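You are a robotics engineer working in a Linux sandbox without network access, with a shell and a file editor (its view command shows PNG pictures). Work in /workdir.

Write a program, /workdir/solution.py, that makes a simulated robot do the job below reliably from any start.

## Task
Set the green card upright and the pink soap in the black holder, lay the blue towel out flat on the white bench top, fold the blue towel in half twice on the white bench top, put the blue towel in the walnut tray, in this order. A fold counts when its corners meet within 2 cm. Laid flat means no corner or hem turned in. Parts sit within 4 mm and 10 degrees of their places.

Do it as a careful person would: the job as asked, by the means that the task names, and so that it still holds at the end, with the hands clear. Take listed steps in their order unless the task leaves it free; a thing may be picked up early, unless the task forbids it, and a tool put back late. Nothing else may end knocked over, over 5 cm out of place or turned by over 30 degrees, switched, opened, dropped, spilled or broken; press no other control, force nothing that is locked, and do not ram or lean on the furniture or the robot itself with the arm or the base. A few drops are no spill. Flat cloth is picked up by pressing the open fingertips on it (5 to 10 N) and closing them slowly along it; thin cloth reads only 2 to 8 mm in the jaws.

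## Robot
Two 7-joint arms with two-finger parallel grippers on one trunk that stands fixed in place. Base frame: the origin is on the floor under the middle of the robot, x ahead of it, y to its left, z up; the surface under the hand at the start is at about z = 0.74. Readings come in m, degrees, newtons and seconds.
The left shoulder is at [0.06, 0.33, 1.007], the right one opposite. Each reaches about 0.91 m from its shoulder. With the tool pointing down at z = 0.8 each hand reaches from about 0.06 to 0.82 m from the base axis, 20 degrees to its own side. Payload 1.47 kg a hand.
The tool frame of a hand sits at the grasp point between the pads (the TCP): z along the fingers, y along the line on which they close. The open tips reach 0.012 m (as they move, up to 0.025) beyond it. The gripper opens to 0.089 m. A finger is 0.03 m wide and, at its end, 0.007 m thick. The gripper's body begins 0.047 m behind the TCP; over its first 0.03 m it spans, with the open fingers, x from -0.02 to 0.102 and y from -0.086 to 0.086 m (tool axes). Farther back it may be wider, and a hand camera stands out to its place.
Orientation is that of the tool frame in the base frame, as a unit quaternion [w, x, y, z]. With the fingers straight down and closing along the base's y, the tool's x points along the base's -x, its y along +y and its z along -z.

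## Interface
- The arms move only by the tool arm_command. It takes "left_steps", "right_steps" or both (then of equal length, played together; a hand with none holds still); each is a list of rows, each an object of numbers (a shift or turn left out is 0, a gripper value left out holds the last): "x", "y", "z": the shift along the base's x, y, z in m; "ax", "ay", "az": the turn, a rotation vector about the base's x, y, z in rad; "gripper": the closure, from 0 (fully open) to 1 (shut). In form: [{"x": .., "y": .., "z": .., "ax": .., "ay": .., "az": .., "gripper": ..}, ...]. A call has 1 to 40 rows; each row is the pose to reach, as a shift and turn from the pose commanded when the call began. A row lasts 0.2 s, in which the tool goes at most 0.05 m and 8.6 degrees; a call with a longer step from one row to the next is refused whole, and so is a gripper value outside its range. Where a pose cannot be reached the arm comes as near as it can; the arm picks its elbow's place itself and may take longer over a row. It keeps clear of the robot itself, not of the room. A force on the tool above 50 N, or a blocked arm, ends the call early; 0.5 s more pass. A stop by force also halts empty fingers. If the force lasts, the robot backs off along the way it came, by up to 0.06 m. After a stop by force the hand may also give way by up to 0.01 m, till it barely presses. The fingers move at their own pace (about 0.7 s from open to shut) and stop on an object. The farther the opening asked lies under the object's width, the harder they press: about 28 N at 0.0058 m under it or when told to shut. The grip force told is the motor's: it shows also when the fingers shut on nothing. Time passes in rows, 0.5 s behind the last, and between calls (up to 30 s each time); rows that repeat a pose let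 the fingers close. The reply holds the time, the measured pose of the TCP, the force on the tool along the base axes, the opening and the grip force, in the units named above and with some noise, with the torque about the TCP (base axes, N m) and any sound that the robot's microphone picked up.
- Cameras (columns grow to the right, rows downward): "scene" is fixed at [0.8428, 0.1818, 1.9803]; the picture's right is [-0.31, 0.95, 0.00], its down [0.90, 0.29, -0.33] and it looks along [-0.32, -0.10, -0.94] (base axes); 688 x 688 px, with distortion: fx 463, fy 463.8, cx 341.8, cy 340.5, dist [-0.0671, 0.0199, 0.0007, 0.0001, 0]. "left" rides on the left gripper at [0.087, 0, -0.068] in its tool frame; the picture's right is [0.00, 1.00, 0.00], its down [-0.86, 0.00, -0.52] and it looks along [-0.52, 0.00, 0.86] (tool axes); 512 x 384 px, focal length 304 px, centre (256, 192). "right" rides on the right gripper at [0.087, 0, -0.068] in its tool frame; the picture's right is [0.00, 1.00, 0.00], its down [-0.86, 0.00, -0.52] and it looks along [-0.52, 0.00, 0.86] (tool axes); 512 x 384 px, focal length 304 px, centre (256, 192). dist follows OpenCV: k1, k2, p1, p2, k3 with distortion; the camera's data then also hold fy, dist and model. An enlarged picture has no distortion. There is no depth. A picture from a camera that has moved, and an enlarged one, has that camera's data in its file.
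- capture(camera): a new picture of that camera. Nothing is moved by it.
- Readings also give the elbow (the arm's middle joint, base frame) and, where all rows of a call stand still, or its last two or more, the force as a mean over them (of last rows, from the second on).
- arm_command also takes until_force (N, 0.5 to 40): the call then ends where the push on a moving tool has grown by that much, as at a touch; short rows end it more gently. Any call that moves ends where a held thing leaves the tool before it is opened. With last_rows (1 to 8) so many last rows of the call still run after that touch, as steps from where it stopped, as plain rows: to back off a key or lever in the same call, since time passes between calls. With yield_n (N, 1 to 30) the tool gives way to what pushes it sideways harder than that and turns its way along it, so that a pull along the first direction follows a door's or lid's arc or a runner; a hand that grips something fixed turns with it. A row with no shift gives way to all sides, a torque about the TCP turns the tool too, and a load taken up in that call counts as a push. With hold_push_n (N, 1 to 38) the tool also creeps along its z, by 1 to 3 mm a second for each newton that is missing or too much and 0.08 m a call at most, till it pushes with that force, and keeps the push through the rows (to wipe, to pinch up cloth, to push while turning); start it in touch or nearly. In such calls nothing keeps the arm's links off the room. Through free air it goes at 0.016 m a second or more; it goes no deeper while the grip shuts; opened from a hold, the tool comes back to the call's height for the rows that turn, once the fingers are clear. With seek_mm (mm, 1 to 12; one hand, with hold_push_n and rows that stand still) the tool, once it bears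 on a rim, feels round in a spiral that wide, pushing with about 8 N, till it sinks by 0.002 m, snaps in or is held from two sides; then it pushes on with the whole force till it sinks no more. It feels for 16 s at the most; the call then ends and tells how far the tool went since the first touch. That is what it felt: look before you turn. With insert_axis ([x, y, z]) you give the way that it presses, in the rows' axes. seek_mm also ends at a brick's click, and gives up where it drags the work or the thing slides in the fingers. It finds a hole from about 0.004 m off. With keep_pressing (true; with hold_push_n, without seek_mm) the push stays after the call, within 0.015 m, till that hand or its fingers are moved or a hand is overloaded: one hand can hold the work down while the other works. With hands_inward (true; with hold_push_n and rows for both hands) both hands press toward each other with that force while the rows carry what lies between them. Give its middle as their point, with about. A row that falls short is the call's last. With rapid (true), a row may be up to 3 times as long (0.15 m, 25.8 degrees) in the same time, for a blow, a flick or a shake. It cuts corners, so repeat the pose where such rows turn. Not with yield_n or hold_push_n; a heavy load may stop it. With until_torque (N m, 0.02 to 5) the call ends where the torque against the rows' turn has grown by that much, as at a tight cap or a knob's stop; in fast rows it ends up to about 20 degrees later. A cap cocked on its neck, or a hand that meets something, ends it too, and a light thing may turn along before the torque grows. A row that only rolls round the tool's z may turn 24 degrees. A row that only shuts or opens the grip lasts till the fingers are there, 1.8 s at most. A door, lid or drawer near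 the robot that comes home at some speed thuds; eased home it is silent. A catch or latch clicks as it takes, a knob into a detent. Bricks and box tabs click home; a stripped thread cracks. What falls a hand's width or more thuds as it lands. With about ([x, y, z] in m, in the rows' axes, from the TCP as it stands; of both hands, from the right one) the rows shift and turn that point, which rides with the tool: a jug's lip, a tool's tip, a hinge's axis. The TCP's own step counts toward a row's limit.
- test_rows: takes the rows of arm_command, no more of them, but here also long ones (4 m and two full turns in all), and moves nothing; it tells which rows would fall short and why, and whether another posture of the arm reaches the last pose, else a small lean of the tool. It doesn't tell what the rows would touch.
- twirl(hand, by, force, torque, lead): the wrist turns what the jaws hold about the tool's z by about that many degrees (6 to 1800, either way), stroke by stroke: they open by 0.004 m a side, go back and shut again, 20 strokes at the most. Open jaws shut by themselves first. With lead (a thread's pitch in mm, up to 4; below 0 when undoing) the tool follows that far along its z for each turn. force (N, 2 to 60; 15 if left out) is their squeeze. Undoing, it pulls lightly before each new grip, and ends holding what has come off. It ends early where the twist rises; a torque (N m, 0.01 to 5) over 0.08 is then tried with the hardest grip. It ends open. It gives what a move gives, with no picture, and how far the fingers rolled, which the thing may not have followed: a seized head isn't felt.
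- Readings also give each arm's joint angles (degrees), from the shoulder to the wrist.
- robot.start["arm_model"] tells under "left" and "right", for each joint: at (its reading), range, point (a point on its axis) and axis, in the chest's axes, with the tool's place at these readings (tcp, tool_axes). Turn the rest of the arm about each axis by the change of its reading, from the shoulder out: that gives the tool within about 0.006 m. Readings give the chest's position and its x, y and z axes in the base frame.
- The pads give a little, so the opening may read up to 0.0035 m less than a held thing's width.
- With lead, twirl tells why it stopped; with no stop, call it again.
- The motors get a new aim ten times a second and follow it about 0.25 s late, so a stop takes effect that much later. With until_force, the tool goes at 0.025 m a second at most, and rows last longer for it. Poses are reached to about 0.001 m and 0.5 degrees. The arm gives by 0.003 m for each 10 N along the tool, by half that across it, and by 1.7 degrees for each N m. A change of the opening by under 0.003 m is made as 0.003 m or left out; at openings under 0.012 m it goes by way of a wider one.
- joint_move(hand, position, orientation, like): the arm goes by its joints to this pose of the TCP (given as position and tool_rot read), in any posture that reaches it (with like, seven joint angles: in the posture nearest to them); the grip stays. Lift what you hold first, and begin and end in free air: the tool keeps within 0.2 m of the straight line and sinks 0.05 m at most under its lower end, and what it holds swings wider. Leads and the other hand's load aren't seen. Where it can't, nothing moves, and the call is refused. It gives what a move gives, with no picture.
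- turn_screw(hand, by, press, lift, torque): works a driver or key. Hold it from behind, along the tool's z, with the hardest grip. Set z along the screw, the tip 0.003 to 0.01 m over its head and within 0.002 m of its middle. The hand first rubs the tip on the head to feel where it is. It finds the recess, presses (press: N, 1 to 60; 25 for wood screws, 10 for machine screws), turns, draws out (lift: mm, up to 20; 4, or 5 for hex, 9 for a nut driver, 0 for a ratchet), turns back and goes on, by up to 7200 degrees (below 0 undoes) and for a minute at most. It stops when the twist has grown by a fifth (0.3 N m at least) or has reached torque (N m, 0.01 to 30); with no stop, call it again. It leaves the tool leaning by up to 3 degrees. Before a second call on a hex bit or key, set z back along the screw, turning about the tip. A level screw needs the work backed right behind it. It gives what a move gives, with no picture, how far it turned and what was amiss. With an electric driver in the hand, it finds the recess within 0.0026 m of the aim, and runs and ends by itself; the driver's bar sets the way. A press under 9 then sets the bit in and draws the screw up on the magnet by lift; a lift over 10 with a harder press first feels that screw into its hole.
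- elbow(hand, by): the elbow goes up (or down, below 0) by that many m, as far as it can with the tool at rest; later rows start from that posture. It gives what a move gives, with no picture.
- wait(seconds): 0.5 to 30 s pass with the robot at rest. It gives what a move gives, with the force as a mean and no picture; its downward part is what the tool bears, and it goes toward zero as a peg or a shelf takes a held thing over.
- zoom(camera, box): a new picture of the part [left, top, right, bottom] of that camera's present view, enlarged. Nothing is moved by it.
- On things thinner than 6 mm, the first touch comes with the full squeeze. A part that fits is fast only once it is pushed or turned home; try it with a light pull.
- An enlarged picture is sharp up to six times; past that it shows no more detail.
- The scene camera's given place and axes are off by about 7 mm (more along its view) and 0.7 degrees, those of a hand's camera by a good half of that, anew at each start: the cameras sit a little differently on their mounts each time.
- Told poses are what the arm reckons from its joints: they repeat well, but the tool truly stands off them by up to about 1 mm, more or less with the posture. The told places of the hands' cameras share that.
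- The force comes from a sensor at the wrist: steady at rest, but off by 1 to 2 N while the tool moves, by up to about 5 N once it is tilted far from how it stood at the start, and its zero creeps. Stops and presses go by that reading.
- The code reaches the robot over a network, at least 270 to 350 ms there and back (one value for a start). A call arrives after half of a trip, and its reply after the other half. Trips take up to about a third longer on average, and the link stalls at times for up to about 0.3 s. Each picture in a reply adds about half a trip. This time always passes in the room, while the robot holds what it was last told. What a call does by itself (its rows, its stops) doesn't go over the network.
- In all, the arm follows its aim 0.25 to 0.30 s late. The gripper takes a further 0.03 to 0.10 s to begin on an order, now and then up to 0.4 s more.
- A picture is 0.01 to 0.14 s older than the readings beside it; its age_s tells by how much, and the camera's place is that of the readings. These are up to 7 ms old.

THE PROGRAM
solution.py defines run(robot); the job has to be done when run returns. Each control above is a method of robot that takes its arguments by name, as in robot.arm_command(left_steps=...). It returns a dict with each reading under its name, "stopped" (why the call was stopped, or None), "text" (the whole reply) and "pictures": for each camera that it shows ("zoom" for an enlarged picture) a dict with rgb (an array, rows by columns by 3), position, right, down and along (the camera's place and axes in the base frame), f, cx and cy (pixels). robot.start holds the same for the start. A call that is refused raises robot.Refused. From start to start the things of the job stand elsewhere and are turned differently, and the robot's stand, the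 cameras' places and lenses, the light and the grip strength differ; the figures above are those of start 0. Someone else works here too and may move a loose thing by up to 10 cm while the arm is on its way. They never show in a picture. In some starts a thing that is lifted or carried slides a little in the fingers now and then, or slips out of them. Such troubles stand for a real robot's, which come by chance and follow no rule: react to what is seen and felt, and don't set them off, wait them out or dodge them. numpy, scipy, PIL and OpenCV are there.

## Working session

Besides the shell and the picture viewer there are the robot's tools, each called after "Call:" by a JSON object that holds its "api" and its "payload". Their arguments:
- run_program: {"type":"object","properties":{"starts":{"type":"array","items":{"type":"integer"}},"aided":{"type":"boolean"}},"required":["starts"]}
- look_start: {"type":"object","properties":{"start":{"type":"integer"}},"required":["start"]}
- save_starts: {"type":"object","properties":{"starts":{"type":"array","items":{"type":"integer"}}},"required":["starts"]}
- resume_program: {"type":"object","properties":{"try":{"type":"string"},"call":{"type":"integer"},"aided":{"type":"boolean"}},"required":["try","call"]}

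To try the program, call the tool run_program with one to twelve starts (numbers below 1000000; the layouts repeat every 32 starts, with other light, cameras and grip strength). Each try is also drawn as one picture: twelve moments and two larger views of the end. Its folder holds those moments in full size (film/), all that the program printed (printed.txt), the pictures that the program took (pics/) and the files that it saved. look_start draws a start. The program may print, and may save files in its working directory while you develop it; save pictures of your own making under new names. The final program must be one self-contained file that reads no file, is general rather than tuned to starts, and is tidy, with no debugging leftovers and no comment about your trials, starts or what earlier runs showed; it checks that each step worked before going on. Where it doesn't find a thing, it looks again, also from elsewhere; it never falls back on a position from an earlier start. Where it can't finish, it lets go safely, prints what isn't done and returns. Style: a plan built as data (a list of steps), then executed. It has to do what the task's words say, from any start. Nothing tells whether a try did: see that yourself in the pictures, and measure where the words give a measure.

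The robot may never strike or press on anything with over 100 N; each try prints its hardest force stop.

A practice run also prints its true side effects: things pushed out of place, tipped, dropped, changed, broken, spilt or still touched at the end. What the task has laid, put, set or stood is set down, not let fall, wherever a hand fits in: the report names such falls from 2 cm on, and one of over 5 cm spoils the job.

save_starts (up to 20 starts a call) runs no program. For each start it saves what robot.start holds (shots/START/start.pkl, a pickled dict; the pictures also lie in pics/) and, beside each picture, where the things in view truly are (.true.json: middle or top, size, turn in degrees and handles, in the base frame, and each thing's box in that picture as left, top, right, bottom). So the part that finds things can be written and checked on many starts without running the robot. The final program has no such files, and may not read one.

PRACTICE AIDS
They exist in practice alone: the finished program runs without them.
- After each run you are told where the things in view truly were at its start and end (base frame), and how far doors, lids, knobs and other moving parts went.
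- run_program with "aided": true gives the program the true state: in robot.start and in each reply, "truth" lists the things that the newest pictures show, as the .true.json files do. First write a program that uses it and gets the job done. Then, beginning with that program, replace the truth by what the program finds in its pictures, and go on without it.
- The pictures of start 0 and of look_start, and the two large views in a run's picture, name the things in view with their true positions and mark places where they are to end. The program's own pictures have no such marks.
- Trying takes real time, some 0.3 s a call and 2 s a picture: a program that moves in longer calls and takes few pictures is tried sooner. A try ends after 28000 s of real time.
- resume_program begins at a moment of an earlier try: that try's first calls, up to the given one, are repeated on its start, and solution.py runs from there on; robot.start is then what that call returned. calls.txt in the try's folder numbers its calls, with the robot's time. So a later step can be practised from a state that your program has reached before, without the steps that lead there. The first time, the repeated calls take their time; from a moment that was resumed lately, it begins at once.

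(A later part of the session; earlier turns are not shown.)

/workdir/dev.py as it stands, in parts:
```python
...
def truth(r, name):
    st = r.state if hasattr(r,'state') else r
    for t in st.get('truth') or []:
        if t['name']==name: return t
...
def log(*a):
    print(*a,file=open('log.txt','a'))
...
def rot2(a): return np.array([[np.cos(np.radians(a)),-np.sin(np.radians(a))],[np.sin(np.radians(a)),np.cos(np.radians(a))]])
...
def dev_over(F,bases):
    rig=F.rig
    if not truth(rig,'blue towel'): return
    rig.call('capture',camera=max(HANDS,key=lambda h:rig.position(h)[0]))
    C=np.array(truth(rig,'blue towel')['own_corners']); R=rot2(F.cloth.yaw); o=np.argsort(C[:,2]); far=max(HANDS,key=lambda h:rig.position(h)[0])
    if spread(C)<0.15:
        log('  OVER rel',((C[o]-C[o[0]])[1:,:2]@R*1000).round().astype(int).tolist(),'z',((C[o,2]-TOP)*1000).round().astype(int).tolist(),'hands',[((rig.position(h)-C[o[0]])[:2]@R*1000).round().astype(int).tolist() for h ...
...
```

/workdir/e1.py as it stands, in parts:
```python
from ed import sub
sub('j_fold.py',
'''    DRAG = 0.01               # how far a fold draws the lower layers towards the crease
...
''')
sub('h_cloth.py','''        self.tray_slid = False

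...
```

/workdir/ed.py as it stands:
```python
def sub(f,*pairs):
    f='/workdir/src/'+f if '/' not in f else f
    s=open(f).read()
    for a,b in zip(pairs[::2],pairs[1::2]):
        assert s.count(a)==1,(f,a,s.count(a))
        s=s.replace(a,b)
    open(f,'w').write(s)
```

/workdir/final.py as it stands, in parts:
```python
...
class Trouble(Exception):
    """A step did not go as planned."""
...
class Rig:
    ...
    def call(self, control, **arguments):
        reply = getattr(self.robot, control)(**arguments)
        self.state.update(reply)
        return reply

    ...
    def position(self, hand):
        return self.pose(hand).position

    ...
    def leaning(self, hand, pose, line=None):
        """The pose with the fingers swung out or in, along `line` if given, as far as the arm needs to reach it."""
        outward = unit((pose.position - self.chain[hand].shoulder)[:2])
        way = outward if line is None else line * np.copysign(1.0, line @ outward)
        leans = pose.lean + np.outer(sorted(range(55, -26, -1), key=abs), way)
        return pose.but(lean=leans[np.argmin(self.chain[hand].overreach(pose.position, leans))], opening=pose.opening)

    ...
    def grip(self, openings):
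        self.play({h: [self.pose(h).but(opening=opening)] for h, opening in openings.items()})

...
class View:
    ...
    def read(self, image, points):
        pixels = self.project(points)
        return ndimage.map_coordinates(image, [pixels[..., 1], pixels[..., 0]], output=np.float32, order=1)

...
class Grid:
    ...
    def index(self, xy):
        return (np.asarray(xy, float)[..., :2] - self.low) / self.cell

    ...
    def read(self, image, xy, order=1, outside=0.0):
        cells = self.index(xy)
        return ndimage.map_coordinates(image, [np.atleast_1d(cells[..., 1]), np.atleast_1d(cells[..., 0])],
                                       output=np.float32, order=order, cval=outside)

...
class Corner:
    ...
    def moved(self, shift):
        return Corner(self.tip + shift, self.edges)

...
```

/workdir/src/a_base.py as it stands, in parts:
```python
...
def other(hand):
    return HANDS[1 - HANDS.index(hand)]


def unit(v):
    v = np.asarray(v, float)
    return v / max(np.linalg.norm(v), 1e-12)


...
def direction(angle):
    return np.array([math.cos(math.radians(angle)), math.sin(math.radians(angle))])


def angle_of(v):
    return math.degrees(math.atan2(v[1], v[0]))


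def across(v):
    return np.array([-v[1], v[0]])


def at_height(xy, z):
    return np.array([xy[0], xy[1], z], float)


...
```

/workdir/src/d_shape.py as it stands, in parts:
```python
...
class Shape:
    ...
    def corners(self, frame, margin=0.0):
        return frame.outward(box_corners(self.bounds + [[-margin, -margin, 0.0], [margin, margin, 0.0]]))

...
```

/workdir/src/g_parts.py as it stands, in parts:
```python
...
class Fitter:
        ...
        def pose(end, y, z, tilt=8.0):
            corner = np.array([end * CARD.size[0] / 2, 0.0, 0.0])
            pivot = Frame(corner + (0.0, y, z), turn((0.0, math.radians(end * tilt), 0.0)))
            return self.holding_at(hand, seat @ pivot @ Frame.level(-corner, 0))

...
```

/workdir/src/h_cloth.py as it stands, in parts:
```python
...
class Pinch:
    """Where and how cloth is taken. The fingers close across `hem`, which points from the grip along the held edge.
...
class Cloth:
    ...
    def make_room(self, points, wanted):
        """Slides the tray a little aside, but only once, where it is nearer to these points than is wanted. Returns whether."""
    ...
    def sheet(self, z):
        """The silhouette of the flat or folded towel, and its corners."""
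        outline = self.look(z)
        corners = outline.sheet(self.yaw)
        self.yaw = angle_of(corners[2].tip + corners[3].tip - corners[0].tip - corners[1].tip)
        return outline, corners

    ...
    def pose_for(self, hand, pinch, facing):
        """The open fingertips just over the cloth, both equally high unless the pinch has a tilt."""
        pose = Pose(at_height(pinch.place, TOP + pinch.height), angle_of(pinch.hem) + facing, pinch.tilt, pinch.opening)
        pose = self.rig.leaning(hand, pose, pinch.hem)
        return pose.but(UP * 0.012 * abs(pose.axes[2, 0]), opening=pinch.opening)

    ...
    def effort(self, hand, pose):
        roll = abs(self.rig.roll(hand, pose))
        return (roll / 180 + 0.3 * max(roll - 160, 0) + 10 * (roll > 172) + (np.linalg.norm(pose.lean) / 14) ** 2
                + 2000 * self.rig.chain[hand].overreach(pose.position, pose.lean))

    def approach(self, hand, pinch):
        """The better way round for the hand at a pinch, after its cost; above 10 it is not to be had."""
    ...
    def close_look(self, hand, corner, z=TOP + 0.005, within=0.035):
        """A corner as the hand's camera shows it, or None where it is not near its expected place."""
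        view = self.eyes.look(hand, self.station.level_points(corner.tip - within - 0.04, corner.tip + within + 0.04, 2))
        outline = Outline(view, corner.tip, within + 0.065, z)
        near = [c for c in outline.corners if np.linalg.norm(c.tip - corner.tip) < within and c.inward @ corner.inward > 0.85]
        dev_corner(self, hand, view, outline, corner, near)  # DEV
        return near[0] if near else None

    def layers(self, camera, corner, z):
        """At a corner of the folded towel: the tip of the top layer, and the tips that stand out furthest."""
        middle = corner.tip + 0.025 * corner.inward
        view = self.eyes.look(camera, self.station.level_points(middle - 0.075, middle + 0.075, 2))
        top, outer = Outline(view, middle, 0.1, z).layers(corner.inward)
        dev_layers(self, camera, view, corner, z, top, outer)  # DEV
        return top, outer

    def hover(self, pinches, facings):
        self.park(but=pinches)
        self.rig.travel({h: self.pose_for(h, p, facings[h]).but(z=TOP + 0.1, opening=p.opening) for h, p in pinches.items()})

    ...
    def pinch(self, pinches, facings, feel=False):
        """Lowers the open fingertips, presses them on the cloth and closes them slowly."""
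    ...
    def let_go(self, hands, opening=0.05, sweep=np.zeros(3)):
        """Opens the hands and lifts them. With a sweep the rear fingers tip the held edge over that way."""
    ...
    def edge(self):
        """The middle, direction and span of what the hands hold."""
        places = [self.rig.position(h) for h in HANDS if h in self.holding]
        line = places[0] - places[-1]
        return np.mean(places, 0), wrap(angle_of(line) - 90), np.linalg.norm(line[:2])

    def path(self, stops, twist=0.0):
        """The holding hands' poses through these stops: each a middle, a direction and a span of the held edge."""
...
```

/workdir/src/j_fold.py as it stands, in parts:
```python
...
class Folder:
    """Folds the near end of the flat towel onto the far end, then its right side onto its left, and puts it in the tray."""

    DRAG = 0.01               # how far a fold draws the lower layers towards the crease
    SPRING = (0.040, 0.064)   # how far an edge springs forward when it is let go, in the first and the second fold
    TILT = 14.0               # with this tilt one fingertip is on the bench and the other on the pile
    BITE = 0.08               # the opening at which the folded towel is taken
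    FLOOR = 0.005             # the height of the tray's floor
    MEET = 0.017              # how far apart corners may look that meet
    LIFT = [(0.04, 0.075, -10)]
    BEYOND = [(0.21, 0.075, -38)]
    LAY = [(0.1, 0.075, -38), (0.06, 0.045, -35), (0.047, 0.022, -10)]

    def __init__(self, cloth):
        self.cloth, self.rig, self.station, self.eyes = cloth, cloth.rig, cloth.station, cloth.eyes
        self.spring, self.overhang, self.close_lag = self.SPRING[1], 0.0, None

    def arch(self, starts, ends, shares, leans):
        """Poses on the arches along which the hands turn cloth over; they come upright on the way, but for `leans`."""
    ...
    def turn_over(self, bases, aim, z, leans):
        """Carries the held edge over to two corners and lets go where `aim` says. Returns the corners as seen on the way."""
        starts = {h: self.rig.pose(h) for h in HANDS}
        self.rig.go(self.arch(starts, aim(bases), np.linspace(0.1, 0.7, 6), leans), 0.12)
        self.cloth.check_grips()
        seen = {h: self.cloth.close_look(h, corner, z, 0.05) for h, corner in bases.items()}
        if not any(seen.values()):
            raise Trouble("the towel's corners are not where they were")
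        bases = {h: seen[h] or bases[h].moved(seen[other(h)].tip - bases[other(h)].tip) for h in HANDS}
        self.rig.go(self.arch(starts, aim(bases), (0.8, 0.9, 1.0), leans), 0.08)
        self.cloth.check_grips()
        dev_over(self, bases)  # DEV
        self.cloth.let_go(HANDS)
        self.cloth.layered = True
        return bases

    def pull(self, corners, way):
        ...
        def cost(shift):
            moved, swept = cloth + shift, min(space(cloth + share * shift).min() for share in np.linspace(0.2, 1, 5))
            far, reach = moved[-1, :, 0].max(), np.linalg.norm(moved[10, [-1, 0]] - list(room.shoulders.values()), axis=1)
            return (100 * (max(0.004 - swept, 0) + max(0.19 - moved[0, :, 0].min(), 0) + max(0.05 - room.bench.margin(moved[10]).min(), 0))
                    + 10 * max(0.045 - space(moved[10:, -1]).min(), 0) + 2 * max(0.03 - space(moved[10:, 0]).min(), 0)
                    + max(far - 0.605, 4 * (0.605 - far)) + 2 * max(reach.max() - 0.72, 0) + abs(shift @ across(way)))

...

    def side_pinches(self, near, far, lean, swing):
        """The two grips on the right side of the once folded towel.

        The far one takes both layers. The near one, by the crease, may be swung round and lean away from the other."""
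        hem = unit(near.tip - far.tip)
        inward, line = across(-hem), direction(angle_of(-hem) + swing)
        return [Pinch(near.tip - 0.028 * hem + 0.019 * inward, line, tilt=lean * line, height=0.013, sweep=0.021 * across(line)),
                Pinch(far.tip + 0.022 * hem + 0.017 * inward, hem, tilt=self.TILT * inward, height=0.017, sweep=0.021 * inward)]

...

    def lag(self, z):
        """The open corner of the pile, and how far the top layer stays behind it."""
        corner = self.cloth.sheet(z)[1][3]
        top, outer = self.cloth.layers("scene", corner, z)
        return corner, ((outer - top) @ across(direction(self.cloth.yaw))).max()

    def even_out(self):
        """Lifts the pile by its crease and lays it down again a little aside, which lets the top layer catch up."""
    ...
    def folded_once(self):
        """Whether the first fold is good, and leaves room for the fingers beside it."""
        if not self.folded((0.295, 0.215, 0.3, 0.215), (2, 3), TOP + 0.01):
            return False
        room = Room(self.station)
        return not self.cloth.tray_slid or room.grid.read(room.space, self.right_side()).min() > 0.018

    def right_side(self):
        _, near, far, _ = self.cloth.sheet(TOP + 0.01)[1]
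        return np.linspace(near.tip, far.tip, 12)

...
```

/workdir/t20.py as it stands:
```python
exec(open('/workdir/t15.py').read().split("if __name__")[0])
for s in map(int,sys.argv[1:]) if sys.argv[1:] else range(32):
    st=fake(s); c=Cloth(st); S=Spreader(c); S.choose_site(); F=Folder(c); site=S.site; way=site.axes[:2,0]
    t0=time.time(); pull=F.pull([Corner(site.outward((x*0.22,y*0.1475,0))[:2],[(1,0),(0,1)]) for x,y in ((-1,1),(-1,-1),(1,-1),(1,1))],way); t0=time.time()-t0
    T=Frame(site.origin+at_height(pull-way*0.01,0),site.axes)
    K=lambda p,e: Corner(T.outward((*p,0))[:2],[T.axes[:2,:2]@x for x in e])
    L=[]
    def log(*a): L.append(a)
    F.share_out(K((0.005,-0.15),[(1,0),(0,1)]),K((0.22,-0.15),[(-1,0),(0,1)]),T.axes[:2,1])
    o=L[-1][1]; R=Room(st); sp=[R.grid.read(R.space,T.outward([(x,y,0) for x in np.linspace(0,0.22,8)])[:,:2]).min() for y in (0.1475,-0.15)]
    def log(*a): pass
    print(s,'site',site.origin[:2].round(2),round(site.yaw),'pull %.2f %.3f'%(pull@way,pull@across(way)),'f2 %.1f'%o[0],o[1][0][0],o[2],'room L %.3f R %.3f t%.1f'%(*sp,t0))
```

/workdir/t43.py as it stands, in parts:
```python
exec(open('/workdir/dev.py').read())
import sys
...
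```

View /workdir/v/a.png

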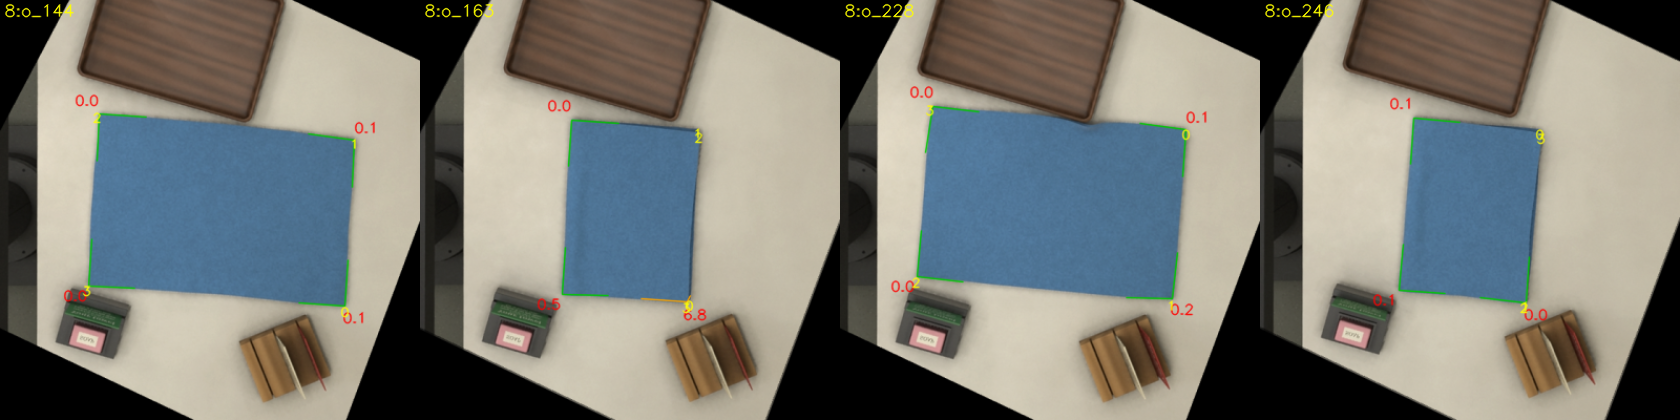

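```bash
cd /workdir; python3 - <<'E'
from ed import sub
s=open('src/j_fold.py').read()
a=s.index('    def side_pinches'); b=s.index('    def lag(')
new='''    def far_pinch(self, depth, near, far):
        """A grip on both layers at the right side of the once folded towel, that far from the open corner."""
        hem = unit(near.tip - far.tip)
        inward = across(-hem)
        return Pinch(far.tip + depth * hem + 0.017 * inward, hem, tilt=self.TILT * inward, height=0.017, sweep=0.021 * inward)

    def near_pinch(self, lean, swing, near, far):
        """The grip by the crease on that side, swung round and leaning away from the other hand."""
        hem = unit(near.tip - far.tip)
        line = direction(angle_of(-hem) + swing)
        return Pinch(near.tip - 0.028 * hem + 0.019 * across(-hem), line, tilt=lean * line, height=0.013, sweep=0.021 * across(line))

    def share_out(self, near, far, way):
        """The grip of each hand for the second fold, the far one first, and which way round it is. One hand may have to do."""
        options = []
        choices = [(abs(swing) / 15, {h: partial(self.far_pinch, 0.022), other(h): partial(self.near_pinch, lean, swing)})
                   for h, lean, swing in product(HANDS, range(0, 33, 8), (0, -20, -40, 20))]
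        for cost, grips in choices + [(self.ALONE, {h: partial(self.far_pinch, 0.045)}) for h in HANDS]:
            pinches = {h: grip(near, far) for h, grip in grips.items()}
            costs, facings = zip(*(self.cloth.approach(h, pinch) for h, pinch in pinches.items()))
            starts = {h: self.cloth.pose_for(h, pinches[h], facing) for h, facing in zip(grips, facings)}
            paths = self.arch(starts, {h: start.position + at_height(0.21 * way, 0.04) for h, start in starts.items()},
                              (0.0, 0.5, 1.0), {h: pinches[h].tilt for h in list(grips)[1:]})
            stages = [dict(zip(grips, poses)) for poses in zip(*paths.values())]
            stages.append({h: self.rig.leaning(h, start.but(z=TOP + 0.13)) for h, start in starts.items()})
            cost += (sum(costs) + sum(self.cloth.effort(h, path[-1]) for h, path in paths.items())
                     + 600 * max(0.035 - min(self.rig.gap(stage, False) for stage in stages), 0)
                     + 40 * max(-min(self.rig.gap(stage) for stage in stages), 0))
            options.append((cost, grips, dict(zip(grips, facings))))
        log('  second fold', [(round(o[0], 1), {h: g.args for h, g in o[1].items()}, o[2]) for o in sorted(options, key=lambda option: option[0])[:1]])  # DEV
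        return min(options, key=lambda option: option[0])[1:]

    def second_fold(self):
        self.cloth.make_room(self.right_side()[self.ENDS], 0.028)
        near_left, near_right, far_right, far_left = self.cloth.sheet(TOP + 0.01)[1]
        way = across(direction(self.cloth.yaw))
        grips, facings = self.share_out(near_right, far_right, way)
        far, near = next(iter(grips)), other(next(iter(grips)))
        self.cloth.hover({h: grip(near_right, far_right) for h, grip in grips.items()}, facings)
        ends = self.cloth.close_looks({near: near_right, far: far_right}, grips, TOP + 0.008, needed=far)
        pinches = {h: grip(ends[near], ends[far]) for h, grip in grips.items()}
        self.cloth.pinch(pinches, facings)
        depth = (pinches[far].place - ends[far].tip) @ pinches[far].hem - 0.002
        depths = {far: depth, near: depth + self.cloth.edge()[2]}

        def aim(bases):
            hem = unit(bases[near].tip - bases[far].tip)
            return {h: at_height(bases[far].tip + depths[h] * hem + self.spring * across(hem), TOP + 0.06) for h in grips}

        shift = way * self.DRAG / 2
        self.cloth.centre = self.cloth.centre + shift + way * WIDTH / 4
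        bases = {near: near_left.moved(shift), far: far_left.moved(shift)}
        base = self.turn_over(bases, aim, TOP + 0.01, {h: pinch.tilt for h, pinch in pinches.items() if h == near})[far]
        corner = far_left.moved(base.tip - far_left.tip)
        self.overhang, self.close_lag = ((self.cloth.layers(far, corner, TOP + 0.015)[1] - base.tip) @ way).max(), None
        log('  overhang %.1f' % (self.overhang * 1000))  # DEV
        self.spring += np.clip(self.overhang - 0.004, -0.008, 0.016) / 2
        self.even_out()

'''
open('src/j_fold.py','w').write(s[:a]+new+s[b:])
sub('j_fold.py','''        starts = {h: self.rig.pose(h) for h in HANDS}
''','''        starts = {h: self.rig.pose(h) for h in self.cloth.holding}
''','''        seen = {h: self.cloth.close_look(h, corner, z, 0.05) for h, corner in bases.items()}
        if not any(seen.values()):
            raise Trouble("the towel's corners are not where they were")
        bases = {h: seen[h] or bases[h].moved(seen[other(h)].tip - bases[other(h)].tip) for h in HANDS}
''','''        bases = self.cloth.close_looks(bases, starts, z, 0.05)
''','''        self.cloth.let_go(HANDS)
        self.cloth.layered''','''        self.cloth.let_go(starts)
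        self.cloth.layered''',
'''    LIFT = [''','''    ALONE = 25.0              # what it costs that one hand makes the second fold
    ENDS = [0, 1, 2, -3, -2, -1]   # of the points along a side, those where the fingers go
    LIFT = [''',
'''+ 10 * max(0.045 - space(moved[10:, -1]).min(), 0) +''','''+ 10 * max(0.045 - space(moved[10:, -1][self.ENDS]).min(), 0)
                    + 10 * max(0.02 - space(moved[10:, -1]).min(), 0) +''',
'''self.right_side()).min() > 0.018''','''self.right_side()[self.ENDS]).min() > 0.018''')
sub('h_cloth.py','''    def layers(self, camera''','''    def close_looks(self, corners, hands, z, within=0.035, needed=None):
        """Two corners as these hands' cameras show them; one that is not seen has moved with the other."""
        seen = {h: self.close_look(h, corner, z, within) if h in hands else None for h, corner in corners.items()}
        if not (seen[needed] if needed else any(seen.values())):
            raise Trouble("a corner of the towel is not where it was")
        return {h: seen[h] or corner.moved(seen[other(h)].tip - corners[other(h)].tip) for h, corner in corners.items()}

    def layers(self, camera''')
E
sed -i 's/for h in (far,other(far))\],.seen.,((bases\[far\].tip/for h in (far,other(far))],"seen",((bases[far].tip/' dev.py
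python3 - <<'E'
s=open('/workdir/dev.py').read()
s=s.replace("rig.call('capture',camera=max(HANDS,key=lambda h:rig.position(h)[0]))\n    C=np.array(truth(rig,'blue towel')['own_corners']); R=rot2(F.cloth.yaw); o=np.argsort(C[:,2]); far=max(HANDS,key=lambda h:rig.position(h)[0])","far=max(F.cloth.holding,key=lambda h:rig.position(h)[0]); rig.call('capture',camera=far)\n    C=np.array(truth(rig,'blue towel')['own_corners']); R=rot2(F.cloth.yaw); o=np.argsort(C[:,2])")
open('/workdir/dev.py','w').write(s)
E
grep -n "def dev_over" -A8 dev.py | cut -c1-200
sed -i "s/o=L\[-1\]\[1\];/o=L[-1][1][0];/; s/'f2 %.1f'%o\[0\],o\[1\]\[0\]\[0\],o\[2\]/'f2 %.1f'%o[0],o[1]/" t20.py; python3 t20.py 8 29 27 12 14 24 7 9 31 6
```

```text
234:def dev_over(F,bases):
235-    rig=F.rig
236-    if not truth(rig,'blue towel'): return
237-    far=max(F.cloth.holding,key=lambda h:rig.position(h)[0]); rig.call('capture',camera=far)
238-    C=np.array(truth(rig,'blue towel')['own_corners']); R=rot2(F.cloth.yaw); o=np.argsort(C[:,2])
239-    if spread(C)<0.15:
240-        log('  OVER rel',((C[o]-C[o[0]])[1:,:2]@R*1000).round().astype(int).tolist(),'z',((C[o,2]-TOP)*1000).round().astype(int).tolist(),'hands',[((rig.position(h)-C[o[0]])[:2]@R*1000).round().as
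241-def fold2_only(robot):
242-    st,_=station(robot); c=Cloth(st); dev_begin(st,c); F=Folder(c); F.second_fold(); lay(st.rig,'LANDED'); return F
8 site [ 0.6  -0.06] -15 pull -0.01 0.002 f2 27.7 {'right': (0.022,), 'left': (32, -40)} room L 0.010 R 0.008 t0.1
29 site [ 0.65 -0.35] 15 pull -0.18 0.007 f2 26.2 {'right': (0.045,)} room L 0.033 R 0.127 t0.1
27 site [ 0.57 -0.23] 0 pull -0.16 0.026 f2 7.4 {'right': (0.022,), 'left': (8, -20)} room L 0.031 R 0.082 t0.1
12 site [ 0.53 -0.1 ] 5 pull -0.11 0.013 f2 4.5 {'right': (0.022,), 'left': (0, 0)} room L 0.006 R 0.034 t0.1
14 site [ 0.62 -0.02] 0 pull -0.17 0.007 f2 3.9 {'right': (0.022,), 'left': (0, 0)} room L 0.005 R 0.023 t0.1
24 site [0.6  0.04] -10 pull -0.17 -0.014 f2 7.3 {'right': (0.022,), 'left': (8, 0)} room L 0.025 R 0.028 t0.1
7 site [0.57 0.28] -10 pull -0.14 0.011 f2 10.2 {'left': (0.022,), 'right': (0, 0)} room L 0.032 R 0.043 t0.1
9 site [0.59 0.28] -10 pull -0.16 0.019 f2 11.3 {'left': (0.022,), 'right': (8, 0)} room L 0.092 R 0.043 t0.1
31 site [0.52 0.3 ] -5 pull -0.10 -0.012 f2 8.6 {'left': (0.022,), 'right': (8, 0)} room L 0.064 R 0.043 t0.1
6 site [0.57 0.19] -10 pull -0.14 -0.017 f2 6.1 {'left': (0.022,), 'right': (8, 0)} room L 0.245 R 0.044 t0.1
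```

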